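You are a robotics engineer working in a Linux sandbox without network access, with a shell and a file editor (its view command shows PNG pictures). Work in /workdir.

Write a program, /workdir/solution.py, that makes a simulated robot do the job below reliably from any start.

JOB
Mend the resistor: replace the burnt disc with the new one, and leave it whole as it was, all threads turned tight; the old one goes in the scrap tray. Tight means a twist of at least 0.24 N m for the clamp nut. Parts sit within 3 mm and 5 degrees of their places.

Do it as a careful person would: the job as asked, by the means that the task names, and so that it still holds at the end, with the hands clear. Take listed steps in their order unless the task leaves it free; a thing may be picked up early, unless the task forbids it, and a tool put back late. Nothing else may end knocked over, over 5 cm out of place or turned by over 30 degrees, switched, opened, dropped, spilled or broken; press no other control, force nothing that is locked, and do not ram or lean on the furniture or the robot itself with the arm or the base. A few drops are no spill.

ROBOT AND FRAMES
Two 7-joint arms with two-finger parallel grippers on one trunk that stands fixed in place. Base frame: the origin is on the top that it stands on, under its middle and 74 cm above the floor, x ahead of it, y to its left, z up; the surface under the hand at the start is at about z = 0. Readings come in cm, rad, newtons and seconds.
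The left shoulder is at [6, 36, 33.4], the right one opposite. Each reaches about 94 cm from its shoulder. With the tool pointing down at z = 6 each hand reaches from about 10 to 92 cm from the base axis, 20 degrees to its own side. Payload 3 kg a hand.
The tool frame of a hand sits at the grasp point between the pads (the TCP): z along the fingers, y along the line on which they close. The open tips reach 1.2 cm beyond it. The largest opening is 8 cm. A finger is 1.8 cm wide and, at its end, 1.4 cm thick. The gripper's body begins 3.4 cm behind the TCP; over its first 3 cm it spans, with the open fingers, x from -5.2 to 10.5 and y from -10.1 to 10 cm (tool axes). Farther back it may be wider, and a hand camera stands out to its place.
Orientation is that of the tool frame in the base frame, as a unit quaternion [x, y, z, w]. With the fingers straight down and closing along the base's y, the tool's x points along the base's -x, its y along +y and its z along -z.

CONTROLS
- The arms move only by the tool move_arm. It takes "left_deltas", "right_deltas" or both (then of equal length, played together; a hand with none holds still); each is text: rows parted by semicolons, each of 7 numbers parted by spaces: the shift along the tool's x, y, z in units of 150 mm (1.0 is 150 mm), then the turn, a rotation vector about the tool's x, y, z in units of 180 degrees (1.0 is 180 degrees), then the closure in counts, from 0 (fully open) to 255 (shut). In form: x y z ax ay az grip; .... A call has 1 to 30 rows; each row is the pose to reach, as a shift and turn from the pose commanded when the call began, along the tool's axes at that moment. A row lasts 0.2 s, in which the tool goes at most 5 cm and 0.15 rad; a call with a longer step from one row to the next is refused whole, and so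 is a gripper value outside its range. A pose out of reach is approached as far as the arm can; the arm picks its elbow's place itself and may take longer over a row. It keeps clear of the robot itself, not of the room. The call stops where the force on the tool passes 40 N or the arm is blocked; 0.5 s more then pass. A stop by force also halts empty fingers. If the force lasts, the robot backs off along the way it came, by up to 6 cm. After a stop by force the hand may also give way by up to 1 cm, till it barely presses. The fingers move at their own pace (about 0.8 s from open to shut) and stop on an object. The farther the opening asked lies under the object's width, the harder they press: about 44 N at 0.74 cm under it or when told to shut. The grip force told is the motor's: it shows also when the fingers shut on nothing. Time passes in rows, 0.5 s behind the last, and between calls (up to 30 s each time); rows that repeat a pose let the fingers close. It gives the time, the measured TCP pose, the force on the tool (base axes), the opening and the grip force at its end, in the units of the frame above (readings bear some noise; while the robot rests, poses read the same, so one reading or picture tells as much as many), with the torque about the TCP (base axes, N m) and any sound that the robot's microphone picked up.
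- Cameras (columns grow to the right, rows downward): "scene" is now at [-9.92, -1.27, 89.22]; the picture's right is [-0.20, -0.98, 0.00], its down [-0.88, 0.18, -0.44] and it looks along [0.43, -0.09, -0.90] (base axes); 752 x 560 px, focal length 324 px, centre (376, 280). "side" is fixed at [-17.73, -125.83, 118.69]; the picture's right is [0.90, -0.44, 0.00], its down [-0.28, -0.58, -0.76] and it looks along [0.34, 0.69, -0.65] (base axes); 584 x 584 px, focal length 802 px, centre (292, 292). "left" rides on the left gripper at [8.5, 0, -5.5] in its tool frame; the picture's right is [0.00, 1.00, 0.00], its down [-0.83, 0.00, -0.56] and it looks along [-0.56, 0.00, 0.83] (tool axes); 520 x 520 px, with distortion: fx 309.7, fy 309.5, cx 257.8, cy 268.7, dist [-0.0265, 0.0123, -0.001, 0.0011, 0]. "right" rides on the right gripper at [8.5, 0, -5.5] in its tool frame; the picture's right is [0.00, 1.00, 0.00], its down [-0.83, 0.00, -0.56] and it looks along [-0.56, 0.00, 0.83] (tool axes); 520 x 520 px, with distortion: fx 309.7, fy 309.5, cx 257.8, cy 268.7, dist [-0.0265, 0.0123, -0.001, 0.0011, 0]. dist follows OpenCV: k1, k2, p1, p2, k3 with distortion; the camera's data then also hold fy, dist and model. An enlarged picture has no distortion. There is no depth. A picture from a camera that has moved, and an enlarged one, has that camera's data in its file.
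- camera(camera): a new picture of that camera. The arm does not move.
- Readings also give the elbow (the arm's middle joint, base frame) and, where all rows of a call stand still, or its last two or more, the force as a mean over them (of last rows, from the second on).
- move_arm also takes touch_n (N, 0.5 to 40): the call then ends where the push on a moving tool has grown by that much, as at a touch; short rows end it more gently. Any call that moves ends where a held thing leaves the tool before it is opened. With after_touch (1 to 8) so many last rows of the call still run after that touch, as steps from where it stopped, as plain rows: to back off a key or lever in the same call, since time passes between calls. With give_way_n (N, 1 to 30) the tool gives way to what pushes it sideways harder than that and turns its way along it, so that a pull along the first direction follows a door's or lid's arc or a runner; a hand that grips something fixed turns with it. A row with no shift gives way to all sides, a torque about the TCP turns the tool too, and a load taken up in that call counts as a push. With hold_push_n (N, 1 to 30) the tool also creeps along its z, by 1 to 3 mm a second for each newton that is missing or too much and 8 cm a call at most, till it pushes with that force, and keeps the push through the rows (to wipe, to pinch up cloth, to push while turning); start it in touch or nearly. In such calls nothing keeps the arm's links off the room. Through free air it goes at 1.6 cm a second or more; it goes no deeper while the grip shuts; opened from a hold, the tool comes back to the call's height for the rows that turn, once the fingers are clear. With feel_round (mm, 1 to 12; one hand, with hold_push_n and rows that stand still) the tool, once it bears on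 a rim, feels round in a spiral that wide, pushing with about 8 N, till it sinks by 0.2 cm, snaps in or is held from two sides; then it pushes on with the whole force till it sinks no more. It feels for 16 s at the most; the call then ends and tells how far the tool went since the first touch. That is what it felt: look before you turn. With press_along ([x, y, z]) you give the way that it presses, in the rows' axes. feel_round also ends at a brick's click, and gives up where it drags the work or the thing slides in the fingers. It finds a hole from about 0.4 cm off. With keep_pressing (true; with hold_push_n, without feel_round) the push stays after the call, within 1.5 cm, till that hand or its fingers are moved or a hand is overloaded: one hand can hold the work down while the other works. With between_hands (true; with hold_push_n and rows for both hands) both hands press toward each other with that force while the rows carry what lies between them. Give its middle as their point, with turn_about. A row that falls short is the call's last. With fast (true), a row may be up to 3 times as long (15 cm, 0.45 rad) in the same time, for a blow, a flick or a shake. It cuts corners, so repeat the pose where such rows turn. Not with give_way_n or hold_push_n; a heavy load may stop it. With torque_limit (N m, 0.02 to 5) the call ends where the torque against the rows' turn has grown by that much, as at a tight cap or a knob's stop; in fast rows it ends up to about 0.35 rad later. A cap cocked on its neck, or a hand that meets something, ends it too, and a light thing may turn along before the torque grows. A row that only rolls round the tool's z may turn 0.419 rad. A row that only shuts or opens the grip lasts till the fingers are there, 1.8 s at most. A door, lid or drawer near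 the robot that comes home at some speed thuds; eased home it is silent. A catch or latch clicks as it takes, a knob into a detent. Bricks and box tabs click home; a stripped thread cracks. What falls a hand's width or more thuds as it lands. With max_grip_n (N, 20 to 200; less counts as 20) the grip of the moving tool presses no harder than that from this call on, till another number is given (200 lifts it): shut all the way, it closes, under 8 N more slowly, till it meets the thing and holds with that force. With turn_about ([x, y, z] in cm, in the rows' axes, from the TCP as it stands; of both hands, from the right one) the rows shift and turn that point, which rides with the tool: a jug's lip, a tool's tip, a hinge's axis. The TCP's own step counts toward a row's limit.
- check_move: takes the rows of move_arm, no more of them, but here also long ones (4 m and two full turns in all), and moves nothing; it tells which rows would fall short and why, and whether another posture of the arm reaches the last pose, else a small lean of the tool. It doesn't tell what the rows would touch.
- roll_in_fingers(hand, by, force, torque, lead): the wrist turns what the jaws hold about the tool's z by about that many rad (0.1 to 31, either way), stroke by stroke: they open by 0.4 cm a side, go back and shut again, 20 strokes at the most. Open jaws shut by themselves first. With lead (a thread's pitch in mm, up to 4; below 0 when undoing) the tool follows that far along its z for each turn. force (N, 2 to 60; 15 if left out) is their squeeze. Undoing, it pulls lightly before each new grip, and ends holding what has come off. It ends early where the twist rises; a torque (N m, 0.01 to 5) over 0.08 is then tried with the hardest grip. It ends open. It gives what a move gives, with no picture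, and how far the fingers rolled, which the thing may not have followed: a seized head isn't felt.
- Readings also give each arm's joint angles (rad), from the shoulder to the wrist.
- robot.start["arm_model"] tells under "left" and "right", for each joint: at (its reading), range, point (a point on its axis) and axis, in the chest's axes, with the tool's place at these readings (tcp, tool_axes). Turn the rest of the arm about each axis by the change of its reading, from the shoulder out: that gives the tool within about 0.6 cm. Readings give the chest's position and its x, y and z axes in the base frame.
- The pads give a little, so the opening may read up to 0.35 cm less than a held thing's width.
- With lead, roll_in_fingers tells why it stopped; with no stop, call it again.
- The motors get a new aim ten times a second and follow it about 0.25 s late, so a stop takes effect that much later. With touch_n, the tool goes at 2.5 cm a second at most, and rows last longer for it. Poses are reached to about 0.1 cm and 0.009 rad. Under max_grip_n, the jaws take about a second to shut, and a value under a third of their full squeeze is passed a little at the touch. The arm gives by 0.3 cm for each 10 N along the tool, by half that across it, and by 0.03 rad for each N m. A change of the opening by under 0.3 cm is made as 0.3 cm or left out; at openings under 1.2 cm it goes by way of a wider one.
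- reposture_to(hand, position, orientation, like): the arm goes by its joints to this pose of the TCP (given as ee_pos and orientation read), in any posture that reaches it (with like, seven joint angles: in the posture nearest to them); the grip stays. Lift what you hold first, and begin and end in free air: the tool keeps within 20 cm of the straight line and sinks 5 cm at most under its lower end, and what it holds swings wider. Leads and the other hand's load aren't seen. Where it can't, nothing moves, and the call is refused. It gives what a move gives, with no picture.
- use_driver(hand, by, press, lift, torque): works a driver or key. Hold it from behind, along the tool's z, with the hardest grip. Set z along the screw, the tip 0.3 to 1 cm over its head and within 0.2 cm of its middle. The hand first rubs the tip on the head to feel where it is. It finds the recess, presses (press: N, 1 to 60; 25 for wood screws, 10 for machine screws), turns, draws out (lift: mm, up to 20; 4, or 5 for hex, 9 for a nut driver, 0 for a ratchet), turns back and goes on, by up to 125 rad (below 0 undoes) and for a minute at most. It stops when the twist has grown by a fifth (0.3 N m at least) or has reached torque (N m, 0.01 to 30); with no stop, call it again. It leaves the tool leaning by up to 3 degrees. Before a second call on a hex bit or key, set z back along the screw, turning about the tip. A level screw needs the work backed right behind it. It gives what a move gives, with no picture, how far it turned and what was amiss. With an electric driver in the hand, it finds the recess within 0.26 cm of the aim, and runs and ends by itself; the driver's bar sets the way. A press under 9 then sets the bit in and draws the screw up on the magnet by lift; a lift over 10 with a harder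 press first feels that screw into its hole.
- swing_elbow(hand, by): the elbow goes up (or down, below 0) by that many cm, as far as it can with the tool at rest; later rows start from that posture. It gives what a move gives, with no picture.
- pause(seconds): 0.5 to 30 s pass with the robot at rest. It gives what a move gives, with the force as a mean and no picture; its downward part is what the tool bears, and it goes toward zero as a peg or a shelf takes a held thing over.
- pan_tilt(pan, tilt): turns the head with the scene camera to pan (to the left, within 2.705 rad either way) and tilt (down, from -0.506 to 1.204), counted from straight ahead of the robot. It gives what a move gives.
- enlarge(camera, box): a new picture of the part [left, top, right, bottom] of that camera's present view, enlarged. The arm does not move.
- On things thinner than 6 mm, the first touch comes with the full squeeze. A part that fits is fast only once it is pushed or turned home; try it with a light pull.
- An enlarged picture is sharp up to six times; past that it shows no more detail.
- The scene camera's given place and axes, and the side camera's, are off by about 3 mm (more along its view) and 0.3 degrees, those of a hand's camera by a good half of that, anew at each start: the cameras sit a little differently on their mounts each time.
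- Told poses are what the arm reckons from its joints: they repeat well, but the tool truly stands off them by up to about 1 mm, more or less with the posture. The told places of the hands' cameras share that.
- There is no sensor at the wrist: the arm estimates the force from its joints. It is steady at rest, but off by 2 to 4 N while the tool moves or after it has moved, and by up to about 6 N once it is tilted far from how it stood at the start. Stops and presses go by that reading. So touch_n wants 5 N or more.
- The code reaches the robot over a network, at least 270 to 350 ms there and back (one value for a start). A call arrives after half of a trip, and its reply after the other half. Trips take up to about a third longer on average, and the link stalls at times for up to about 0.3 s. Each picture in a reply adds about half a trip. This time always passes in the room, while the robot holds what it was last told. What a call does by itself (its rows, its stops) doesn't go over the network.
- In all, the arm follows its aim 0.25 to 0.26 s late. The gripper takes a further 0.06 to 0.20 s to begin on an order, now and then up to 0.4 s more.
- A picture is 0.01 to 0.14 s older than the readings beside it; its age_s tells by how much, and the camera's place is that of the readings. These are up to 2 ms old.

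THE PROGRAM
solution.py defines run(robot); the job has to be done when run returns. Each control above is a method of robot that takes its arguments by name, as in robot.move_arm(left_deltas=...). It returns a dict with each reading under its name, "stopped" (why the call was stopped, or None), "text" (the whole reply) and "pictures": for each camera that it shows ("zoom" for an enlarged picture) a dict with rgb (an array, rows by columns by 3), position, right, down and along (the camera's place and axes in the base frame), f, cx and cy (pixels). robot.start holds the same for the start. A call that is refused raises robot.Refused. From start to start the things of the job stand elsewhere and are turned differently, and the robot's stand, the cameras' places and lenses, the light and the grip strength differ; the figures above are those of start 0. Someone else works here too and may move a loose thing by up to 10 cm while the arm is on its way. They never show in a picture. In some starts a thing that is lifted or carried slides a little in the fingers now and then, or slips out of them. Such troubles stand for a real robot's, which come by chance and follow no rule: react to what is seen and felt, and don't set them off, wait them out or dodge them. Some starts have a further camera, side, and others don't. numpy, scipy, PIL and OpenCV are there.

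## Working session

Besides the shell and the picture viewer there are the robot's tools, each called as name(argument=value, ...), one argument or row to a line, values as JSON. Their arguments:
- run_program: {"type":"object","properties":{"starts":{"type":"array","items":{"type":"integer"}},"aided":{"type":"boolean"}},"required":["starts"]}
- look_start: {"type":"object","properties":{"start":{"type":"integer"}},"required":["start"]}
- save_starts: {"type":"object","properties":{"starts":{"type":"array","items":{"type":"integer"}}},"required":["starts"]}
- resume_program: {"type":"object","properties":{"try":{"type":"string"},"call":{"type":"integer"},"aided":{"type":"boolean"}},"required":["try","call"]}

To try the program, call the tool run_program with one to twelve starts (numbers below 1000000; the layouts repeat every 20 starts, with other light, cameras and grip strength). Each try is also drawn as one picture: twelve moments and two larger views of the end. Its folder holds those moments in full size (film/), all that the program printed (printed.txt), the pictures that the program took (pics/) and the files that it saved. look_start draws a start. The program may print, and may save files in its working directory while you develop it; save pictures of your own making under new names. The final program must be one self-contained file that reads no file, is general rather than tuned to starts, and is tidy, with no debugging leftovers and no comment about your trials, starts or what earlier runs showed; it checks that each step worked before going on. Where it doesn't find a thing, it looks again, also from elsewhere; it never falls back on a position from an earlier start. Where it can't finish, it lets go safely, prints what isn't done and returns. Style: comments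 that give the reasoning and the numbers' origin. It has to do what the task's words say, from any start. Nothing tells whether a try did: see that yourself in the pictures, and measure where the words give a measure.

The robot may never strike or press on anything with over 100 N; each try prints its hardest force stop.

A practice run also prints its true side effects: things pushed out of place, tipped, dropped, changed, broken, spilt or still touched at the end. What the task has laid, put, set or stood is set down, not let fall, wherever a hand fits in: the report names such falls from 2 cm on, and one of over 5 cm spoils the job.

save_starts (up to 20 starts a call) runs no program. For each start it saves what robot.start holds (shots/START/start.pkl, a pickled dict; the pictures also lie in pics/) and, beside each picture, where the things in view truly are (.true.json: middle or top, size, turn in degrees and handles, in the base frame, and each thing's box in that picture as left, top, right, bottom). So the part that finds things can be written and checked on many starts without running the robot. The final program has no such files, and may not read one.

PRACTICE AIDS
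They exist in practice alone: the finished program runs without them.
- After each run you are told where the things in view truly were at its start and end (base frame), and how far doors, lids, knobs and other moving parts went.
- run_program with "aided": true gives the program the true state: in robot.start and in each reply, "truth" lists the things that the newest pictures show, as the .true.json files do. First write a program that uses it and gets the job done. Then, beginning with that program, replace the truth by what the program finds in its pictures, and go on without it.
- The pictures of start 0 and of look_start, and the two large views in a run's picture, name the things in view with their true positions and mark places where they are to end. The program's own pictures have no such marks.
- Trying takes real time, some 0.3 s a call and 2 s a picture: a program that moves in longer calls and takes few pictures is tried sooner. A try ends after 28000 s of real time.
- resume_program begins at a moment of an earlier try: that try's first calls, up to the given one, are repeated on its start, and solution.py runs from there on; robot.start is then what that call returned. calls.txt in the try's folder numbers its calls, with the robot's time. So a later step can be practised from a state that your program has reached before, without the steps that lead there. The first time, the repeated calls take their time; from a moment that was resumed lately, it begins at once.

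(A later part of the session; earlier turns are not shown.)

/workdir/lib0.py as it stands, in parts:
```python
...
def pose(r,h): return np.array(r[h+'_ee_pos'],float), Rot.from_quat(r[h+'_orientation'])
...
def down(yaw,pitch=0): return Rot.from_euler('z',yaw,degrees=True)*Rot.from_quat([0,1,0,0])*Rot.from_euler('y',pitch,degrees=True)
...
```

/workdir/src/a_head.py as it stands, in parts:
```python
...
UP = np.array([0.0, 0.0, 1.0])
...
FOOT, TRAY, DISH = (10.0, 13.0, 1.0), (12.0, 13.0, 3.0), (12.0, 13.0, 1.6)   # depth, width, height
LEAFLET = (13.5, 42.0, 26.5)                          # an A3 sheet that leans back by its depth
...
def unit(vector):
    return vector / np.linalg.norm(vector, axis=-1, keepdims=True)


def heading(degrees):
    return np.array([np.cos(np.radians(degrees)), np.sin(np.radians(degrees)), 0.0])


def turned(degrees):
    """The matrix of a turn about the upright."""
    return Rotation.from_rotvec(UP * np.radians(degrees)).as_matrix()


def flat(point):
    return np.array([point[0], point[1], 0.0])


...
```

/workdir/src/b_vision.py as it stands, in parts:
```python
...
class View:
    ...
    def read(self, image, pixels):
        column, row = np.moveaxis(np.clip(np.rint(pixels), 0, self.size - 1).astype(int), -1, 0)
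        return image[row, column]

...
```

View /workdir/tmp/a.png

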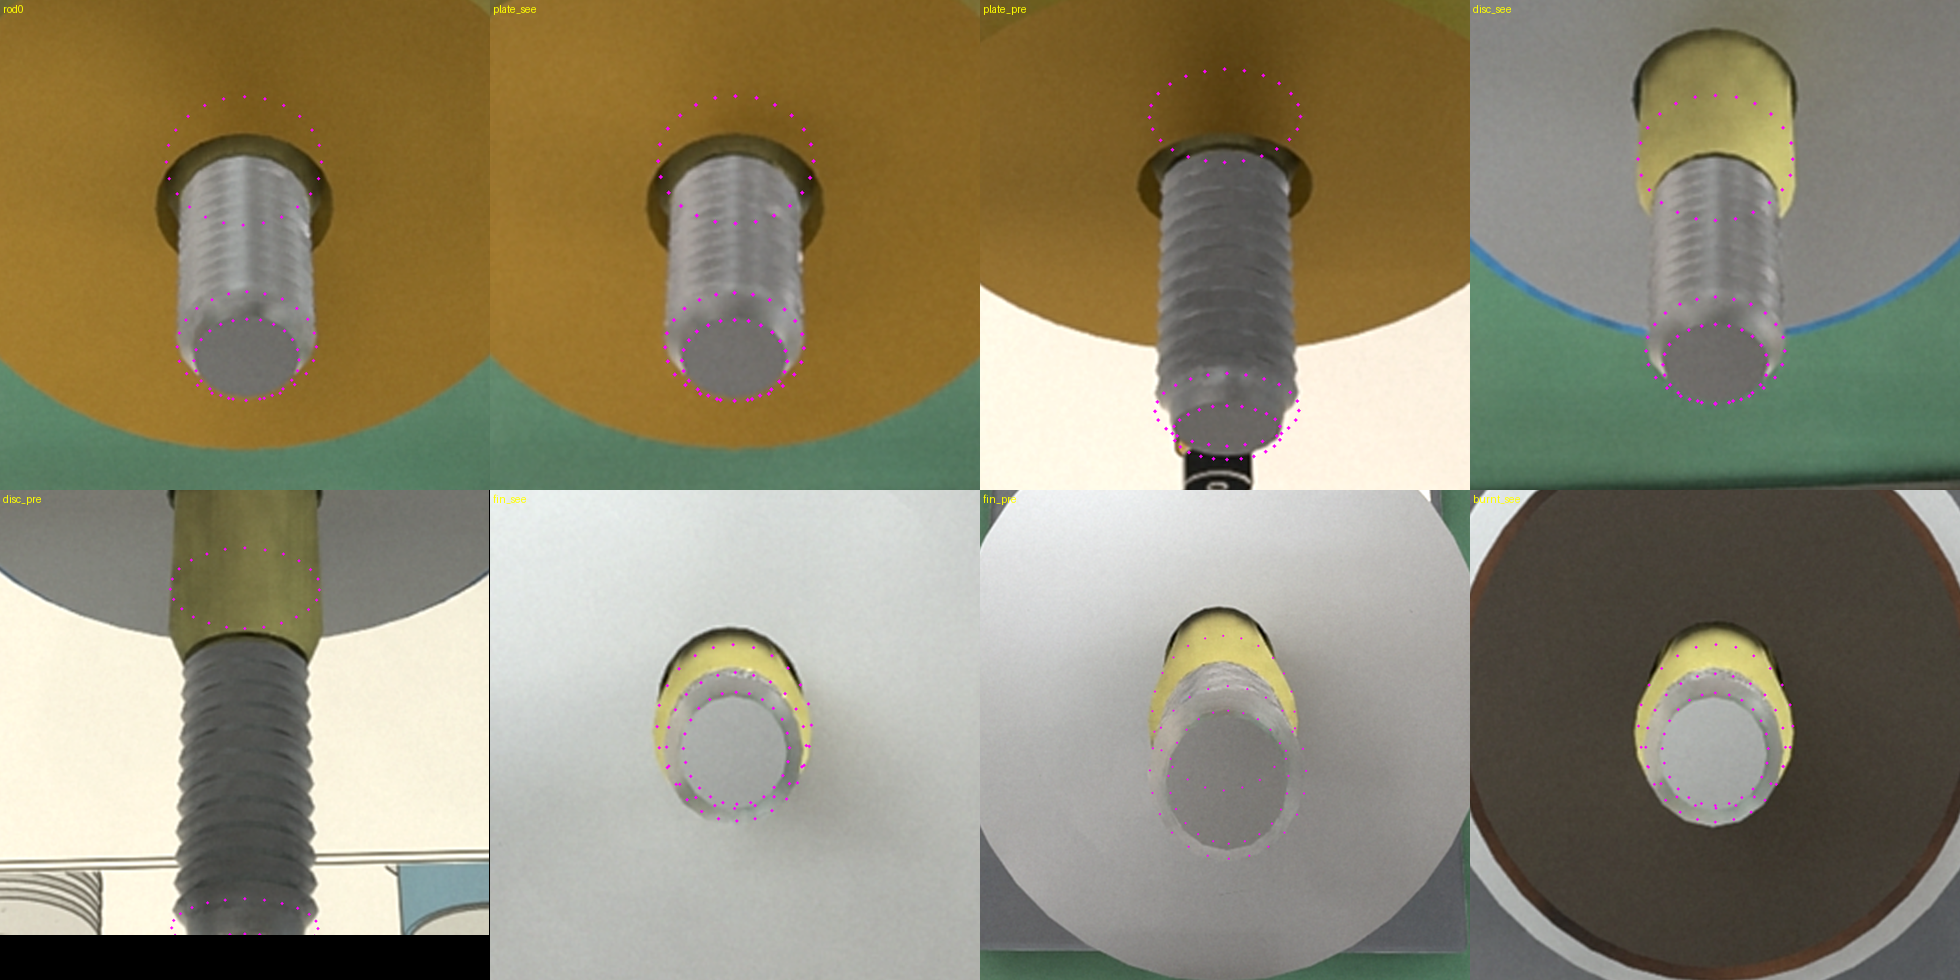

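```bash
cd /workdir && cat > src/c_plan.py <<'E'


# ----------------------------------------------------------------------------------------------
# Planning: from which side the hand comes
# ----------------------------------------------------------------------------------------------

TRAVEL = 22.5      # TCP height on the way: a held disc then passes 2.8 cm over the nut


@dataclass(frozen=True)
class Pose:
    """At lean 0 the fingers point down; with lean the hand tips toward its yaw, camera uppermost."""
    point: np.ndarray
    yaw: float
    lean: float = 0.0

    @property
    def axes(self):
        return Rotation.from_euler("ZY", [self.yaw, 180 + self.lean], degrees=True).as_matrix()

    def at(self, point):
        return Pose(point, self.yaw, self.lean)

    def at_height(self, z):
        return self.at(flat(self.point) + z * UP)

    def toward(self, other, share):
        return Pose(self.point + share * (other.point - self.point),
                    self.yaw + share * (other.yaw - self.yaw),
                    self.lean + share * (other.lean - self.lean))


def route(start, goal):
    """The corners of the way to a pose: up, across over everything on the mat, and down."""
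    return [pose.at_height(max(pose.point[2], TRAVEL)) for pose in (start, goal)] + [goal]


@dataclass
class Solid:
    """An upright box or round post that the hand has to keep clear of."""
    centre: np.ndarray        # of its underside
    yaw: float
    size: tuple               # depth, width, height
    radius: float = 0.0       # added on all sides: a post is a box of no depth and width
    hollow: bool = False      # only its walls count

    def level_gap(self, points):
        beyond = np.abs((points - self.centre) @ turned(self.yaw))[..., :2] - np.array(self.size[:2]) / 2
        return np.linalg.norm(np.maximum(beyond, 0), axis=-1) + np.minimum(beyond.max(-1), 0) - self.radius

    def gap(self, points):
        level = self.level_gap(points)
        if self.hollow:
            level = np.abs(level + 0.2) - 0.2
        half = self.size[2] / 2
        beyond = np.stack([level, np.abs(points[..., 2] - self.centre[2] - half) - half], axis=-1)
        return np.linalg.norm(np.maximum(beyond, 0), axis=-1) + np.minimum(beyond.max(-1), 0)


def post(centre, radius, height):
    return Solid(np.asarray(centre, float), 0.0, (0.0, 0.0, height), radius)


def leaflet_solids(centre, yaw):
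    """The leaning sheet as a flight of steps, with the stand that reaches 6 cm behind its top."""
    depth, width, height = LEAFLET
    return [Solid(centre + heading(yaw) * (3 + low * depth / 2) + UP * low * height, yaw,
                  ((1 - low) * depth + 6, width, height / 8)) for low in np.arange(8) / 8]


def hand_balls(opening):
    """The hand as balls (x, y, z, radius) in the tool frame, from its given sizes and pictures."""
    fingers = [(0, side * (opening / 2 + out), z, radius)
               for side in (-1, 1) for out, z, radius in ((0.7, 0.2, 1.0), (1.2, -2.0, 1.4))]
    palm = [(x, y, -4.6, 1.2) for x in (-1, 1) for y in np.linspace(-9, 9, 9)]
    body = [(0, y, -8.5, 3.2) for y in np.linspace(-7, 7, 5)]
    camera = [(8.8, 0, -6.2, 2.3), (5.5, 0, -9.0, 2.0)]
    wrist = [(0, 0, z, 4.6) for z in (-13, -17, -21, -25)]
    return np.array(fingers + palm + body + camera + wrist, float)


class Linkage:
    """The arm's joints, worked out for many postures at once."""

    def __init__(self, start, side):
        self.model = {key: np.array(value, float) for key, value in start["arm_model"][side].items()}
        self.chest = np.array(start["chest position"], float), np.array(start["chest axes"], float).T

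    def forward(self, angles):
        """The TCP, the tool's axes, and each joint's point and axis."""
        shift, turn = (np.repeat([part], len(angles), axis=0) for part in self.chest)
        joints, axes = [], []
        for point, axis, change in zip(self.model["point"], unit(self.model["axis"]),
                                       (angles - self.model["at"]).T):
            joints.append(shift + turn @ point)
            axes.append(turn @ axis)
            turn = turn @ Rotation.from_rotvec(np.outer(change, axis)).as_matrix()
            shift = joints[-1] - turn @ point
        return (shift + turn @ self.model["tcp"], turn @ self.model["tool_axes"].T,
                np.stack(joints, axis=1), np.stack(axes, axis=1))

    def leeway(self, angles):
        """How far each joint is from its nearer stop, in rad."""
        low, high = self.model["range"].T
        return np.minimum(angles - low, high - angles)

    def reach(self, angles, points, tools):
        """Damped least squares toward these poses; gives the angles and the miss in cm."""
        lever = 30.0      # cm per rad, to weigh turns against shifts
        low, high = self.model["range"].T
        for _ in range(12):
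            tcp, tool, joints, axes = self.forward(angles)
            twist = Rotation.from_matrix(tools @ tool.transpose(0, 2, 1)).as_rotvec()
            error = np.hstack([(points - tcp) / lever, twist])[..., None]
            rates = np.dstack([np.cross(axes, tcp[:, None] - joints) / lever, axes]).transpose(0, 2, 1)
            inverse = np.linalg.solve(rates @ rates.transpose(0, 2, 1) + 1e-3 * np.eye(6),
                                      rates).transpose(0, 2, 1)
            # The spare freedom goes to keeping off the stops and keeping the elbow up.
            wish = 0.2 * np.sign(low + high - 2 * angles) * np.exp(-4 * self.leeway(angles))
            wish[:, 2] -= 0.05 * angles[:, 2]
            change = wish + (inverse @ (error - rates @ wish[..., None]))[..., 0]
            change /= np.maximum(np.abs(change).max(axis=1, keepdims=True) / 0.2, 1)
            angles = np.clip(angles + change, low, high)
        return angles, lever * np.linalg.norm(error[..., 0], axis=1)

    def rehearse(self, angles, ways, opening, solids):
        """For each way (a list of poses): the least gap to any solid, and the least leeway."""
        angles = np.tile(angles, (len(ways), 1))
        balls = hand_balls(opening)
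        radii = np.r_[balls[:, 3], np.full(3, 6.0)]      # the forearm is about 12 cm thick
        gap, leeway = np.full((2, len(ways)), np.inf)
        for poses in zip(*ways):
            points = np.array([pose.point for pose in poses])
            tools = np.array([pose.axes for pose in poses])
            angles, miss = self.reach(angles, points, tools)
            elbow, wrist = self.forward(angles)[2][:, (3, 5)].transpose(1, 0, 2)
            forearm = np.stack([wrist + share * (elbow - wrist) for share in (0, 0.25, 0.5)], axis=1)
            centres = np.hstack([points[:, None] + balls[:, :3] @ tools.transpose(0, 2, 1), forearm])
            gaps = [(solid.gap(centres) - radii).min(axis=1) for solid in solids]
            gap = np.min([gap, forearm[..., 2].min(axis=1) - 6.0, *gaps], axis=0)
            leeway = np.minimum(leeway, np.where(miss < 1.0, self.leeway(angles).min(axis=1), -1))
        return gap, leeway
E
cat > tp.py <<'E'
import pickle,json,time,sys,numpy as np
exec(open('src/a_head.py').read()+open('src/b_vision.py').read()+open('src/c_plan.py').read())
np.set_printoptions(precision=2,suppress=True,linewidth=220)
def layout(i):
    d=pickle.load(open(f'shots/{i}/start.pkl','rb'))
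    T={t['name']:t for t in json.load(open(f'shots/{i}/pics/000_scene.true.json'))['things']}
    S=flat(T['clamp nut']['centre']); D=flat(T['new disc']['centre']); L=T['leaflet']
    sol=[post(S,2.8,17.5),Solid(S,0,FOOT),Solid(S+[2,-29,0],0,TRAY,hollow=True),Solid(D,T['new disc']['yaw'],DISH,hollow=True),*leaflet_solids(flat(L['centre'])-2.9*heading(L['yaw']+90),L['yaw']+90),
         post((0,0,0),8,90),post((6,36,0),10,45),post((6,-36,0),10,45),post((38,50,38),13,40)]
    return d,S,D,sol
if __name__=='__main__':
  yaws=np.arange(-60,286,15)
  for i in range(20):
    d,S,D,sol=layout(i); K=Linkage(d,'right')
    st=Pose(S+UP*TRAVEL,90,50); q=np.array([d['right_joint angles']]); p0=Pose(np.array(d['right_ee_pos']),0,0)
    for s in np.linspace(0,1,10): p=p0.toward(st,s); q,m=K.reach(q,p.point[None],p.axes[None])
    print(i,'S',S[:2],'D',D[:2],q[0])
    for n,P,lean,op in (('dish',D+UP*2.3,50,6.4),('tray',S+[2,-29,2.7],40,5.4)):
        t=time.time(); ways=[]
        for y in yaws:
            g=Pose(P,y,lean); a,b,c=route(st,g)
            ways.append([a.toward(b,s) for s in np.linspace(1/8,1,8)]+[b.toward(c,s) for s in (0.5,0.75,1)])
        gap,lee=K.rehearse(q[0],ways,op,sol[1:] if 0 else sol)
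        print('   ',n,' '.join('%d:%.1f/%.2f'%(y,g,l) for y,g,l in zip(yaws,gap,lee) if g>0.3 and l>0.1),'%.1fs'%(time.time()-t))
E
python3 tp.py; grep -E "^go|^grip" runs/006_start0/printed.txt | sed -E 's/ F \[[^]]*\] T \[[^]]*\]//' | cut -c1-200 | tail -32
```

```text
0 S [31.  -5.5] D [33.5 28.3] [ 0.92  0.17  0.16  2.18 -0.39  1.61 -0.33]
    dish -60:0.8/0.85 -45:0.8/0.80 -30:1.0/0.72 -15:1.1/0.59 0:1.1/0.37 210:1.1/0.88 225:1.1/0.61 240:1.1/0.24 255:0.9/0.19 270:0.8/0.27 0.1s
    tray -60:0.6/0.22 -45:0.9/0.29 -30:1.0/0.34 -15:0.9/0.37 0:1.1/0.38 15:0.9/0.38 30:1.0/0.35 45:0.9/0.31 60:0.6/0.25 75:0.5/0.18 0.1s
1 S [ 31.  -10.5] D [20.8  7.2] [ 0.78  0.06  0.25  2.34 -0.42  1.55 -0.35]
    dish -30:1.1/0.57 -15:1.1/0.70 0:1.1/0.80 15:1.1/0.79 30:1.1/0.79 45:0.9/0.78 60:0.8/0.77 75:0.8/0.76 90:0.8/0.75 0.1s
    tray -60:0.6/0.27 -45:0.9/0.33 -30:1.0/0.37 -15:0.9/0.39 0:1.1/0.39 15:0.9/0.37 30:1.0/0.33 45:0.9/0.28 60:0.6/0.21 75:0.5/0.14 0.1s
2 S [26.  -5.5] D [19.2 22.8] [ 0.98  0.11  0.19  2.25 -0.32  1.61 -0.27]
    dish -60:0.8/0.81 -45:0.8/0.88 -30:0.8/0.94 -15:1.0/0.92 0:1.1/0.85 15:1.1/0.76 0.1s
    tray -45:0.5/0.13 -30:1.0/0.18 -15:0.9/0.21 0:1.1/0.23 15:0.9/0.22 30:1.0/0.20 45:0.9/0.16 0.1s
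3 S [31.  -5.5] D [22.  13.3] [ 0.9   0.17  0.18  2.18 -0.39  1.61 -0.32]
    dish -30:1.2/0.76 -15:1.1/0.90 0:1.1/0.97 15:1.0/0.94 30:0.8/0.88 45:0.8/0.83 60:0.8/0.80 75:0.8/0.79 90:0.8/0.81 0.1s
    tray -60:0.6/0.22 -45:0.9/0.29 -30:1.0/0.34 -15:0.9/0.37 0:1.1/0.38 15:0.9/0.38 30:1.0/0.35 45:0.9/0.31 60:0.6/0.25 75:0.5/0.18 0.1s
4 S [31.  -0.5] D [26.2 24.8] [ 0.98  0.29  0.15  2.01 -0.37  1.68 -0.3 ]
    dish -60:1.1/0.96 -45:1.1/0.94 -30:1.2/0.89 -15:1.1/0.81 0:1.1/0.71 15:1.0/0.59 0.1s
    tray -60:0.6/0.19 -45:0.9/0.26 -30:1.0/0.33 -15:0.9/0.37 0:1.1/0.40 15:0.9/0.41 30:1.0/0.40 45:0.9/0.36 60:0.6/0.32 75:0.5/0.25 90:0.7/0.18 0.1s
5 S [31.  -0.5] D [27.9 29.7] [ 0.99  0.29  0.14  2.01 -0.37  1.67 -0.31]
    dish -60:0.8/0.88 -45:0.9/0.84 -30:1.1/0.76 -15:1.1/0.66 0:1.1/0.50 0.1s
    tray -60:0.6/0.19 -45:0.9/0.26 -30:1.0/0.33 -15:0.9/0.37 0:1.1/0.40 15:0.9/0.41 30:1.0/0.40 45:0.9/0.36 60:0.6/0.31 75:0.5/0.25 90:0.7/0.18 0.1s
6 S [31.   4.5] D [42.2 25.6] [ 1.05  0.41  0.13  1.81 -0.35  1.75 -0.29]
    dish 150:0.8/0.62 165:1.0/0.73 180:1.1/0.80 195:1.1/0.84 210:1.2/0.85 225:0.6/0.45 0.1s
    tray -60:0.6/0.19 -45:0.9/0.27 -30:1.0/0.34 30:1.0/0.46 45:0.9/0.44 60:0.6/0.40 75:0.5/0.34 90:0.7/0.27 105:0.5/0.20 0.1s
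7 S [26.  -0.5] D [23.2 16.5] [ 1.04  0.24  0.17  2.08 -0.3   1.67 -0.24]
    dish -30:1.1/0.87 -15:1.1/1.00 0:1.1/0.93 15:1.1/0.86 30:0.9/0.79 45:0.8/0.73 75:0.3/0.68 90:0.8/0.71 0.1s
    tray -30:1.0/0.17 -15:0.9/0.21 0:1.1/0.24 45:0.9/0.22 60:0.6/0.18 75:0.4/0.13 0.1s
8 S [26.   4.5] D [25.9 23.1] [ 1.1   0.36  0.15  1.89 -0.29  1.74 -0.23]
    dish -30:1.1/0.92 -15:1.1/0.85 0:1.1/0.76 15:1.2/0.65 0.1s
    tray -30:1.0/0.18 -15:0.9/0.24 0:1.1/0.28 15:0.9/0.31 30:1.0/0.31 45:0.9/0.30 60:0.6/0.27 75:0.5/0.22 90:0.7/0.16 0.1s
9 S [26.  -0.5] D [26.5 19.7] [ 1.03  0.24  0.18  2.08 -0.31  1.67 -0.24]
    dish -60:1.0/0.81 -45:1.1/0.90 -15:0.9/0.91 0:1.1/0.83 15:1.2/0.74 30:0.9/0.65 0.1s
    tray -30:1.0/0.17 -15:0.9/0.21 0:0.7/0.24 15:0.9/0.25 30:1.0/0.25 45:0.9/0.22 60:0.6/0.18 75:0.4/0.13 0.1s
10 S [31.  -0.5] D [22.3 28.9] [ 0.98  0.29  0.16  2.01 -0.37  1.68 -0.3 ]
    dish -60:1.1/0.93 -45:1.1/0.90 -30:1.2/0.84 -15:1.1/0.76 0:1.1/0.65 0.1s
    tray -60:0.6/0.19 -45:0.9/0.26 -30:1.0/0.33 -15:0.9/0.37 0:1.1/0.40 15:0.9/0.41 30:1.0/0.40 45:0.9/0.36 60:0.6/0.31 75:0.5/0.25 90:0.7/0.18 0.1s
11 S [31.  -5.5] D [19.9 21. ] [ 0.91  0.17  0.18  2.18 -0.39  1.61 -0.32]
    dish -60:1.1/0.76 -45:1.1/0.83 -30:1.2/0.95 -15:1.1/0.95 0:1.1/0.88 15:1.1/0.80 30:0.8/0.71 0.1s
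    tray -30:0.7/0.34 30:0.7/0.35 0.1s
12 S [31.  -5.5] D [35.1 17.8] [ 0.89  0.17  0.19  2.18 -0.39  1.61 -0.32]
    dish -60:0.8/0.91 -45:0.8/0.97 -30:1.1/0.90 -15:0.6/0.82 0:1.1/0.73 15:1.2/0.62 30:1.1/0.50 45:1.1/0.37 120:0.8/0.71 135:0.8/0.80 150:0.6/0.88 165:1.1/0.91 180:1.1/0.89 195:1.2/0.82 210:1.1/0.68 225:1.1/0.29 0.1s
    tray -60:0.6/0.22 -45:0.9/0.29 -30:1.0/0.34 -15:0.9/0.37 0:1.1/0.38 15:0.9/0.38 30:1.0/0.35 45:0.9/0.31 60:0.6/0.25 75:0.5/0.18 0.1s
13 S [26.   4.5] D [34.8 36.5] [ 1.1   0.36  0.15  1.89 -0.29  1.74 -0.23]
    dish -60:0.8/0.65 -45:0.6/0.57 -30:1.1/0.39 0.1s
    tray -30:1.0/0.18 -15:0.9/0.24 0:1.1/0.28 15:0.9/0.31 30:1.0/0.31 45:0.9/0.30 60:0.6/0.27 75:0.5/0.22 90:0.7/0.16 0.1s
14 S [31.  -0.5] D [22.6 25.6] [ 0.98  0.29  0.16  2.01 -0.37  1.68 -0.3 ]
    dish -60:0.8/0.93 -45:0.8/0.96 -30:0.8/0.91 -15:1.0/0.83 0:1.1/0.74 15:1.1/0.63 0.1s
    tray -60:0.6/0.19 -45:0.9/0.26 -30:1.0/0.33 -15:0.9/0.37 0:1.1/0.40 15:0.9/0.41 30:1.0/0.40 45:0.9/0.36 60:0.6/0.32 75:0.5/0.25 90:0.7/0.18 0.1s
15 S [31.  -0.5] D [41.3 26.5] [ 0.98  0.29  0.15  2.01 -0.37  1.68 -0.3 ]
    dish -60:0.8/0.79 -15:1.1/0.41 150:1.1/0.59 165:1.1/0.71 180:1.2/0.79 195:1.1/0.83 210:1.1/0.84 225:1.0/0.49 240:0.8/0.22 255:0.8/0.30 0.1s
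    tray -60:0.6/0.19 -45:0.9/0.26 -30:1.0/0.33 -15:0.9/0.37 0:1.1/0.40 15:0.9/0.41 30:1.0/0.40 45:0.9/0.36 60:0.6/0.32 75:0.5/0.25 90:0.7/0.18 0.1s
16 S [31.  -5.5] D [30.1 22.1] [ 0.91  0.17  0.17  2.18 -0.39  1.61 -0.32]
    dish -60:0.8/0.94 -45:0.8/0.95 -30:0.8/0.89 -15:1.0/0.81 0:1.1/0.72 15:1.1/0.60 30:1.2/0.45 195:0.3/0.89 210:1.1/0.81 225:1.1/0.47 240:1.1/0.12 0.1s
    tray -60:0.6/0.22 -45:0.9/0.29 -30:1.0/0.34 -15:0.9/0.37 0:1.1/0.38 15:0.9/0.38 30:1.0/0.35 45:0.9/0.31 60:0.6/0.25 75:0.5/0.18 0.1s
17 S [31.  -5.5] D [27.3 23.6] [ 0.92  0.17  0.16  2.18 -0.39  1.61 -0.33]
    dish -60:0.9/0.94 -45:1.1/0.96 -30:1.1/0.90 -15:1.1/0.82 0:1.2/0.72 15:1.1/0.61 0.1s
    tray -60:0.6/0.22 -45:0.9/0.29 -30:1.0/0.34 -15:0.9/0.37 30:1.0/0.35 45:0.9/0.31 60:0.6/0.25 75:0.5/0.18 0.1s
18 S [31.  -0.5] D [23.8 30.2] [ 0.97  0.29  0.16  2.01 -0.37  1.68 -0.3 ]
    dish -60:0.8/0.90 -45:0.8/0.86 -30:0.8/0.80 -15:1.0/0.71 0:1.1/0.58 0.1s
    tray -60:0.6/0.19 -45:0.9/0.26 -30:1.0/0.33 -15:0.9/0.37 0:1.1/0.40 15:0.9/0.41 30:1.0/0.40 45:0.9/0.36 60:0.6/0.32 75:0.5/0.25 90:0.7/0.18 0.1s
19 S [21.   4.5] D [23.  32.2] [ 1.2   0.32  0.12  1.95 -0.22  1.73 -0.17]
    dish -60:1.1/0.87 -45:1.1/0.83 -30:1.2/0.76 -15:1.1/0.66 0.1s
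    tray 0:0.5/0.13 15:0.9/0.17 30:1.0/0.18 45:0.9/0.18 60:0.6/0.15 0.1s
grip t 124.3 p [31.01, -5.49, 15.82] q [0.002, 1.0, 0.002, 0.003] w 3.94 44.3 j [-0.412, -0.517, 1.417, 2.688, 0.831, 0.719, 0.302] | None []
go t 126.2 p [31.05, -5.55, 21.85] q [-0.003, 1.0, -0.002, 0.003] w 3.94 43.8 j [-0.243, -0.649, 1.171, 2.655, 0.759, 0.934, 0.321] | None []
go t 128.2 p [19.99, -2.99, 22.95] q [0.0, 1.0, 0.002, -0.001] w 3.94 43.8 j [0.098, -0.871, 1.114, 2.733, 0.887, 1.098, 0.508] | None []
go t 130.2 p [19.98, -3.0, 2.55] q [0.0, 1.0, 0.002, -0.002] w 3.94 44.2 j [-0.632, -0.703, 2.119, 2.656, 1.475, 0.59, 0.164] | None []
go t 132.3 p [19.98, -2.96, 1.43] q [0.001, 1.0, -0.001, 0.0] w 3.94 43.8 j [-0.681, -0.721, 2.176, 2.635, 1.501, 0.574, 0.147] | stopped in row 5 (right hand): the force on the tool changed by as muc
grip t 133.6 p [19.98, -2.96, 1.42] q [0.001, 1.0, -0.001, 0.0] w 5.44 0.0 j [-0.681, -0.721, 2.176, 2.635, 1.501, 0.574, 0.147] | None []
go t 134.8 p [20.02, -2.99, 7.44] q [0.0, 1.0, -0.001, 0.0] w 5.44 0.0 j [-0.438, -0.569, 1.874, 2.73, 1.216, 0.581, 0.333] | None []
go t 137.0 p [19.92, -3.03, 23.02] q [0.001, 1.0, 0.0, 0.001] w 5.44 0.1 j [0.133, -0.834, 1.087, 2.738, 0.845, 1.065, 0.541] | None []
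go t 138.5 p [31.03, -5.48, 21.32] q [0.0, 1.0, -0.001, -0.002] w 6.44 0.0 j [-0.227, -0.595, 1.159, 2.658, 0.721, 0.895, 0.354] | None []
go t 141.0 p [31.03, -5.46, 14.41] q [0.001, 1.0, -0.001, 0.0] w 6.44 0.0 j [-0.464, -0.407, 1.471, 2.697, 0.737, 0.623, 0.365] | None []
grip t 143.5 p [31.03, -5.47, 14.37] q [0.001, 1.0, 0.002, 0.001] w 4.34 43.8 j [-0.461, -0.4, 1.47, 2.702, 0.744, 0.613, 0.36] | None []
go t 145.4 p [30.99, -5.43, 21.34] q [0.001, 1.0, -0.001, 0.001] w 4.34 44.2 j [-0.211, -0.588, 1.15, 2.663, 0.712, 0.883, 0.367] | None []
go t 147.7 p [19.89, 5.92, 23.05] q [-0.003, 1.0, 0.0, 0.0] w 4.34 43.5 j [-0.094, -0.66, 1.326, 2.494, 0.784, 0.998, 0.67] | None []
go t 151.6 p [20.07, 5.94, 3.06] q [0.001, 1.0, 0.001, 0.001] w 4.34 43.7 j [1.058, 0.389, 0.14, 2.546, -0.255, 0.213, 1.438] | None []
go t 153.6 p [20.04, 6.07, 2.17] q [0.001, 1.0, 0.001, 0.001] w 4.34 44.0 j [1.072, 0.419, 0.124, 2.536, -0.265, 0.194, 1.449] | stopped in row 6 (right hand): the force on the tool changed by as much
grip t 155.1 p [20.04, 6.07, 2.17] q [0.001, 1.0, 0.001, 0.001] w 5.94 0.2 j [1.073, 0.419, 0.124, 2.534, -0.265, 0.194, 1.449] | None []
go t 156.4 p [20.03, 6.01, 8.11] q [-0.004, 1.0, -0.003, 0.0] w 5.94 0.0 j [0.988, 0.232, 0.232, 2.576, -0.162, 0.349, 1.36] | None []
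go t 158.5 p [20.01, 5.97, 22.97] q [0.001, 1.0, 0.002, -0.004] w 5.94 0.1 j [0.942, -0.169, 0.307, 2.545, 0.087, 0.759, 1.183] | None []
go t 162.3 p [31.02, -5.18, 21.62] q [-0.639, 0.643, -0.299, -0.299] w 7.44 0.1 j [0.866, 0.195, 0.218, 2.169, -0.396, 1.602, -0.304] | None []
go t 165.1 p [30.99, -5.23, 12.44] q [0.64, -0.64, 0.302, 0.298] w 7.44 0.0 j [0.902, 0.377, 0.171, 2.189, -0.436, 1.424, -0.223] | None []
grip t 167.4 p [31.01, -5.26, 12.41] q [-0.64, 0.641, -0.301, -0.298] w 5.32 43.9 j [0.901, 0.375, 0.171, 2.19, -0.436, 1.421, -0.223] | None []
go t 169.7 p [31.03, -5.24, 21.41] q [0.643, -0.639, 0.297, 0.299] w 5.32 43.9 j [0.89, 0.195, 0.194, 2.176, -0.394, 1.592, -0.316] | None []
go t 172.3 p [31.02, 9.34, 21.96] q [0.641, -0.64, 0.3, 0.3] w 5.32 43.7 j [0.998, 0.565, 0.236, 1.597, -0.379, 1.845, -0.251] | None []
go t 174.4 p [31.1, 9.33, 2.63] q [0.641, -0.641, 0.299, 0.299] w 5.32 43.9 j [1.011, 0.899, 0.204, 1.566, -0.433, 1.56, -0.154] | None []
go t 176.6 p [31.01, 9.35, 1.61] q [-0.641, 0.641, -0.299, -0.299] w 5.32 44.2 j [1.012, 0.92, 0.202, 1.557, -0.435, 1.552, -0.15] | stopped in row 6 (right hand): the force on the tool changed by as 
grip t 177.9 p [31.01, 9.34, 1.6] q [-0.641, 0.641, -0.299, -0.299] w 6.92 0.1 j [1.012, 0.922, 0.202, 1.557, -0.435, 1.552, -0.15] | None []
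go t 179.4 p [31.02, 9.3, 7.64] q [-0.641, 0.641, -0.299, -0.299] w 6.92 0.0 j [1.0, 0.796, 0.22, 1.609, -0.417, 1.62, -0.171] | None []
go t 181.6 p [31.0, 9.25, 22.0] q [-0.641, 0.641, -0.298, -0.298] w 6.92 0.1 j [0.984, 0.56, 0.253, 1.606, -0.382, 1.84, -0.246] | None []
go t 183.3 p [30.87, -5.21, 21.47] q [-0.641, 0.641, -0.299, -0.299] w 6.42 0.0 j [0.85, 0.195, 0.239, 2.176, -0.398, 1.599, -0.304] | None []
go t 186.3 p [31.12, -5.17, 10.5] q [0.641, -0.641, 0.299, 0.299] w 6.42 0.0 j [0.846, 0.428, 0.22, 2.176, -0.463, 1.4, -0.195] | None []
grip t 188.7 p [31.04, -5.2, 10.51] q [0.641, -0.641, 0.299, 0.299] w 4.32 43.6 j [0.846, 0.426, 0.222, 2.18, -0.461, 1.398, -0.195] | None []
go t 191.2 p [31.02, -5.22, 21.52] q [-0.641, 0.641, -0.298, -0.299] w 4.32 43.7 j [0.833, 0.199, 0.253, 2.171, -0.401, 1.602, -0.304] | None []
```

```bash
cd /workdir && sed -E 's/ q \[[^]]*\]//; s/ T \[[^]]*\]//' runs/005_start0/printed.txt | grep -v "^  " | cut -c1-190 | head -60; sed -n '/^def run/,$p' runs/007_start0/solution.py;  sed -E 's/ q \[[^]]*\]//; s/ j \[[^]]*\]//' runs/007_start0/printed.txt | cut -c1-220 | head -40
```

```text
go t 3.3 p [35.1, 45.03, 39.98] F [0.4, 2.2, 1.0] w 8.0 0.1 j [0.024, -0.853, -0.25, 2.608, -0.19, 1.375, -0.103] | None []
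go t 5.7 p [30.96, -5.45, 33.02] F [-0.1, 0.7, 0.3] w 8.0 0.0 j [0.302, -0.545, 0.539, 2.539, 0.302, 1.101, 0.637] | None []
go t 10.1 p [31.0, -5.48, 21.95] F [-0.5, -0.7, -0.1] w 8.0 0.1 j [0.658, -0.29, 0.237, 2.702, 0.106, 0.724, -1.292] | None []
go t 14.3 p [31.04, -5.54, 22.03] F [-0.2, 0.1, -0.9] w 8.0 0.1 j [0.429, -0.319, 0.475, 2.7, 0.215, 0.735, 0.206] | None []
go t 18.5 p [31.0, -5.53, 22.0] F [0.0, -0.3, 0.6] w 8.0 0.1 j [0.18, -0.37, 0.738, 2.69, 0.353, 0.768, 1.667] | None []
go t 20.5 p [31.01, -5.44, 17.27] F [-0.8, 0.6, 1.8] w 4.6 0.1 j [0.131, -0.222, 0.799, 2.728, 0.3, 0.59, 1.714] | None []
go t 21.5 p [30.99, -5.44, 17.3] F [-0.9, -0.2, 0.1] w 4.6 0.0 j [0.131, -0.227, 0.803, 2.731, 0.295, 0.585, 1.721] | None []
grip t 23.3 p [30.97, -5.46, 17.28] F [0.9, -0.2, 2.4] w 3.24 44.2 j [0.131, -0.225, 0.803, 2.73, 0.295, 0.59, 1.719] | None []
rows t 24.7 p [30.97, -5.45, 17.27] F [-2.2, 2.6, 0.5] w 3.22 44.0 j [0.131, -0.223, 0.801, 2.728, 0.293, 0.59, 1.71] | None []
rows t 26.3 p [30.96, -5.45, 17.27] F [1.0, 2.3, -1.1] w 3.22 44.1 j [0.133, -0.223, 0.799, 2.728, 0.29, 0.59, 1.698] | None []
rows t 27.7 p [30.96, -5.45, 17.27] F [2.1, 3.1, -0.3] w 3.2 44.2 j [0.136, -0.223, 0.798, 2.73, 0.291, 0.59, 1.684] | None []
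rows t 29.2 p [30.96, -5.45, 17.27] F [-2.6, -0.1, 4.1] w 3.2 44.1 j [0.138, -0.222, 0.796, 2.728, 0.288, 0.59, 1.674] | None []
rows t 30.6 p [30.94, -5.45, 17.26] F [1.5, 0.7, -0.7] w 3.18 43.8 j [0.138, -0.223, 0.796, 2.728, 0.284, 0.59, 1.67] | None []
rows t 32.1 p [30.94, -5.45, 17.26] F [2.4, 1.7, 1.3] w 3.18 43.6 j [0.138, -0.223, 0.794, 2.728, 0.284, 0.59, 1.663] | None []
turn t 35.9 p [31.04, -5.48, 17.36] F [3.6, -1.5, 0.3] w 3.18 44.2 j [0.723, -0.166, 0.169, 2.735, 0.045, 0.571, -2.889] | None []
back t 39.7 p [30.99, -5.52, 17.4] F [0.1, 1.0, 0.6] w 4.18 0.1 j [0.134, -0.23, 0.798, 2.731, 0.298, 0.59, 1.648] | None []
turn t 43.5 p [31.0, -5.52, 17.46] F [-0.6, 0.0, 2.9] w 3.32 43.8 j [0.73, -0.171, 0.164, 2.735, 0.042, 0.576, -2.883] | None []
back t 47.4 p [31.0, -5.55, 17.43] F [-0.5, -0.5, -0.4] w 4.2 0.1 j [0.134, -0.23, 0.796, 2.726, 0.291, 0.6, 1.653] | None []
turn t 51.1 p [30.97, -5.52, 17.64] F [-1.6, -0.4, 3.5] w 3.18 43.8 j [0.735, -0.176, 0.157, 2.737, 0.054, 0.579, -2.896] | None []
back t 55.0 p [30.99, -5.55, 17.56] F [-0.4, 0.6, 0.1] w 4.18 0.0 j [0.141, -0.237, 0.792, 2.731, 0.302, 0.593, 1.649] | None []
turn t 58.9 p [30.97, -5.54, 17.66] F [-0.8, 0.0, 2.3] w 3.32 43.8 j [0.738, -0.176, 0.155, 2.735, 0.044, 0.581, -2.88] | None []
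back t 62.8 p [30.97, -5.52, 17.68] F [-0.7, -0.2, 0.1] w 4.2 0.1 j [0.133, -0.241, 0.801, 2.726, 0.298, 0.604, 1.651] | None []
turn t 66.7 p [31.0, -5.49, 17.74] F [-0.3, -0.2, 2.8] w 3.18 44.0 j [0.74, -0.176, 0.152, 2.731, 0.042, 0.588, -2.883] | None []
back t 70.6 p [30.99, -5.51, 17.74] F [0.3, 0.3, -1.0] w 4.18 0.0 j [0.14, -0.241, 0.792, 2.726, 0.304, 0.607, 1.646] | None []
turn t 74.5 p [31.0, -5.51, 17.85] F [-1.1, -1.2, 2.5] w 3.32 43.3 j [0.745, -0.18, 0.147, 2.733, 0.047, 0.586, -2.89] | None []
back t 78.5 p [31.01, -5.49, 17.84] F [-1.1, 0.7, 1.5] w 4.2 0.2 j [0.147, -0.243, 0.785, 2.726, 0.302, 0.609, 1.648] | None []
turn t 82.1 p [31.01, -5.47, 17.92] F [-0.5, 0.5, 3.0] w 3.18 44.1 j [0.754, -0.182, 0.138, 2.731, 0.042, 0.59, -2.887] | None []
pull t 83.7 p [31.02, -5.48, 17.92] F [0.3, 1.1, 0.0] w 3.18 43.3 j [0.752, -0.182, 0.14, 2.731, 0.044, 0.59, -2.883] | stopped in row 4 (right hand): the force on the tool changed by as muc
back t 88.2 p [30.99, -5.49, 17.82] F [0.3, 1.3, -1.7] w 4.18 0.0 j [0.192, -0.23, 0.737, 2.724, 0.265, 0.609, 1.677] | None []
turn t 91.9 p [31.02, -5.48, 17.92] F [-0.8, 2.5, 2.4] w 3.32 43.8 j [0.784, -0.18, 0.106, 2.733, 0.035, 0.588, -2.88] | None []
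pull t 93.4 p [31.02, -5.48, 17.92] F [0.1, 3.1, -0.5] w 3.32 43.0 j [0.782, -0.18, 0.108, 2.733, 0.035, 0.588, -2.876] | stopped in row 3 (right hand): the force on the tool changed by as m
back t 97.9 p [31.0, -5.47, 17.78] F [-0.7, 1.5, -0.5] w 4.2 0.1 j [0.229, -0.225, 0.698, 2.73, 0.257, 0.595, 1.682] | None []
go t 99.1 p [30.97, -5.5, 21.79] F [-0.1, 1.3, -0.2] w 4.2 0.0 j [0.267, -0.347, 0.649, 2.7, 0.311, 0.74, 1.635] | None []
def run(robot):
    a=A(robot); h='right'; S=np.array([31,-5.5,0.])
    def st(): tr(robot.camera(camera='right'),'nut','foot')
    a.grip[h]=cnt(4.6)
    a.go(h,S+17.9*Z,down(-60)); a.g(h,255)
    rows(a,h,[(0,0,0,0,0,-1.047*i/3,255) for i in range(1,4)],'turn')
    a.go(h,S+20*Z,down(0))
    a.go(h,S+20*Z,down(100)); a.go(h,S+19.5*Z+[0.06,0.04,0],down(215)); st()
    a.go(h,S+17.0*Z+[0.06,0.04,0],down(215),step=0.2,touch_n=6); st()
    L=np.radians(288); o=cnt(4.2)
    for k in range(10):
        turn=[(0,0,0,0,0,L*i/13,255) for i in range(1,14)]
        if k: turn=[(0,0,0,0,0,0,255)]+turn
        if k==0: r=rows(a,h,turn,'turn',hold_push_n=5,max_grip_n=20)
        else: r=rows(a,h,turn,'turn',torque_limit=0.25)
        st()
        if r['stopped']: break
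        rows(a,h,[(0,0,0,0,0,0,o)]+[(0,0,0,0,0,-L*i/13,o) for i in range(1,14)]+[(0,0,0.1 if k else 0,0,0,-L,o)],'back')
    a.g(h,o,max_grip_n=200)
    for t in (0.2,0.3,0.4,0.6,0.8,1.1,1.5):
        a.roll(h,by=1.0,force=20,lead=1.25,torque=t); st()
go t 100.3 p [31.0, -5.53, 17.93] F [-0.3, 1.2, -1.1] T [0.11, -0.14, 0.15] w 4.6 0.0 | None []
grip t 101.8 p [31.01, -5.53, 17.91] F [0.0, 0.8, -0.3] T [0.13, -0.1, 0.17] w 3.22 43.1 | None []
turn t 103.2 p [31.0, -5.51, 17.92] F [0.2, 0.2, -0.5] T [0.15, -0.12, 0.18] w 3.22 44.2 | None []
go t 104.4 p [30.98, -5.52, 20.04] F [-0.8, -0.1, -1.3] T [0.15, -0.11, -0.09] w 3.22 44.0 | None []
go t 108.3 p [31.04, -5.47, 19.93] F [-0.3, 0.5, 0.1] T [0.11, -0.17, 0.05] w 3.22 43.8 | None []
go t 112.6 p [31.07, -5.48, 19.48] F [-1.0, 0.9, 1.6] T [0.15, -0.16, 0.12] w 3.22 44.2 | None []
     clamp nut [31.1, -5.5, 18.9] -176.0 0
     resistor foot [31.0, -5.5, 8.5] -90.0 0
go t 116.1 p [31.04, -5.47, 17.91] F [-0.2, -0.1, 0.1] T [0.22, -0.14, 0.25] w 3.18 44.0 | stopped in row 10 (right hand): the force on the tool changed by as much as was asked; the commanded pose now lies on the row's l
     clamp nut [31.0, -5.5, 17.3] 180.0 0
     resistor foot [31.0, -5.5, 8.5] -90.0 0
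turn t 121.0 p [30.97, -5.45, 17.81] F [-4.2, 0.5, 4.0] T [0.16, -0.23, 0.08] w 3.2 22.9 | None []
     clamp nut [31.0, -5.5, 17.2] -109.0 0
     resistor foot [31.0, -5.5, 8.5] -90.0 0
back t 126.1 p [31.07, -5.42, 17.64] F [0.3, 1.1, -0.7] T [0.21, 0.0, 0.1] w 4.2 0.1 | None []
turn t 131.4 p [31.0, -5.35, 17.52] F [-2.3, 5.3, -0.1] T [-0.11, -0.06, 0.16] w 3.2 17.4 | None []
     clamp nut [31.0, -5.5, 17.1] -37.0 0
     resistor foot [31.0, -5.5, 8.5] -91.0 0
back t 135.9 p [31.11, -5.41, 17.54] F [-1.2, 0.4, 0.2] T [0.25, -0.31, 0.25] w 4.2 0.1 | None []
turn t 140.4 p [31.02, -5.38, 17.46] F [-2.1, 1.4, 0.3] T [0.1, -0.04, 0.15] w 3.2 17.3 | None []
     clamp nut [31.1, -5.5, 17.0] 35.0 0
     resistor foot [31.1, -5.5, 8.5] -91.0 0
back t 145.0 p [31.04, -5.48, 17.41] F [-1.0, 2.7, 0.2] T [-0.15, -0.12, 0.07] w 4.2 0.1 | None []
turn t 149.6 p [31.03, -5.46, 17.37] F [-0.9, 0.4, -0.4] T [-0.01, -0.04, 0.24] w 3.2 17.5 | stopped in row 9 (right hand): the torque grew by the amount asked; the commanded pose is now the measured one ['stopped in row
     clamp nut [31.1, -5.5, 16.9] -126.0 0
     resistor foot [31.1, -5.5, 8.5] -91.0 0
grip t 151.6 p [31.03, -5.46, 17.37] F [-0.4, 1.0, -0.4] T [0.02, -0.04, 0.2] w 4.2 0.1 | None []
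roll t 158.6 p [31.04, -5.46, 17.34] F [-0.8, 1.0, -0.6] T [0.2, -0.18, 0.15] w 4.92 0.1 | None ['fingers rolled: 0.995', 'strokes: 1']
     clamp nut [31.1, -5.5, 16.9] 176.0 0
     resistor foot [31.1, -5.5, 8.5] -91.0 0
roll t 166.5 p [31.03, -5.46, 17.3] F [-0.1, 0.4, -0.2] T [0.18, -0.2, 0.2] w 4.92 0.1 | None ['fingers rolled: 0.995', 'strokes: 1']
     clamp nut [31.1, -5.5, 16.9] 119.0 0
     resistor foot [31.1, -5.5, 8.5] -91.0 0
roll t 182.2 p [31.02, -5.46, 17.24] F [0.1, 1.9, -0.2] T [0.05, -0.02, 0.18] w 4.96 0.0 | None ['fingers rolled: 0.995', 'strokes: 2']
     clamp nut [31.1, -5.5, 16.9] 62.0 0
     resistor foot [31.1, -5.5, 8.5] -91.0 0
roll t 198.0 p [31.05, -5.49, 17.19] F [-1.0, 0.5, 0.0] T [0.02, -0.17, 0.16] w 5.2 0.2 | None ['fingers rolled: 0.995', 'strokes: 2']
     clamp nut [31.1, -5.5, 16.9] 5.0 0
     resistor foot [31.1, -5.5, 8.5] -91.0 0
roll t 213.8 p [31.04, -5.48, 17.17] F [-1.3, 1.8, -1.1] T [0.02, -0.3, 0.14] w 5.26 0.1 | None ['fingers rolled: 0.995', 'strokes: 2']
```

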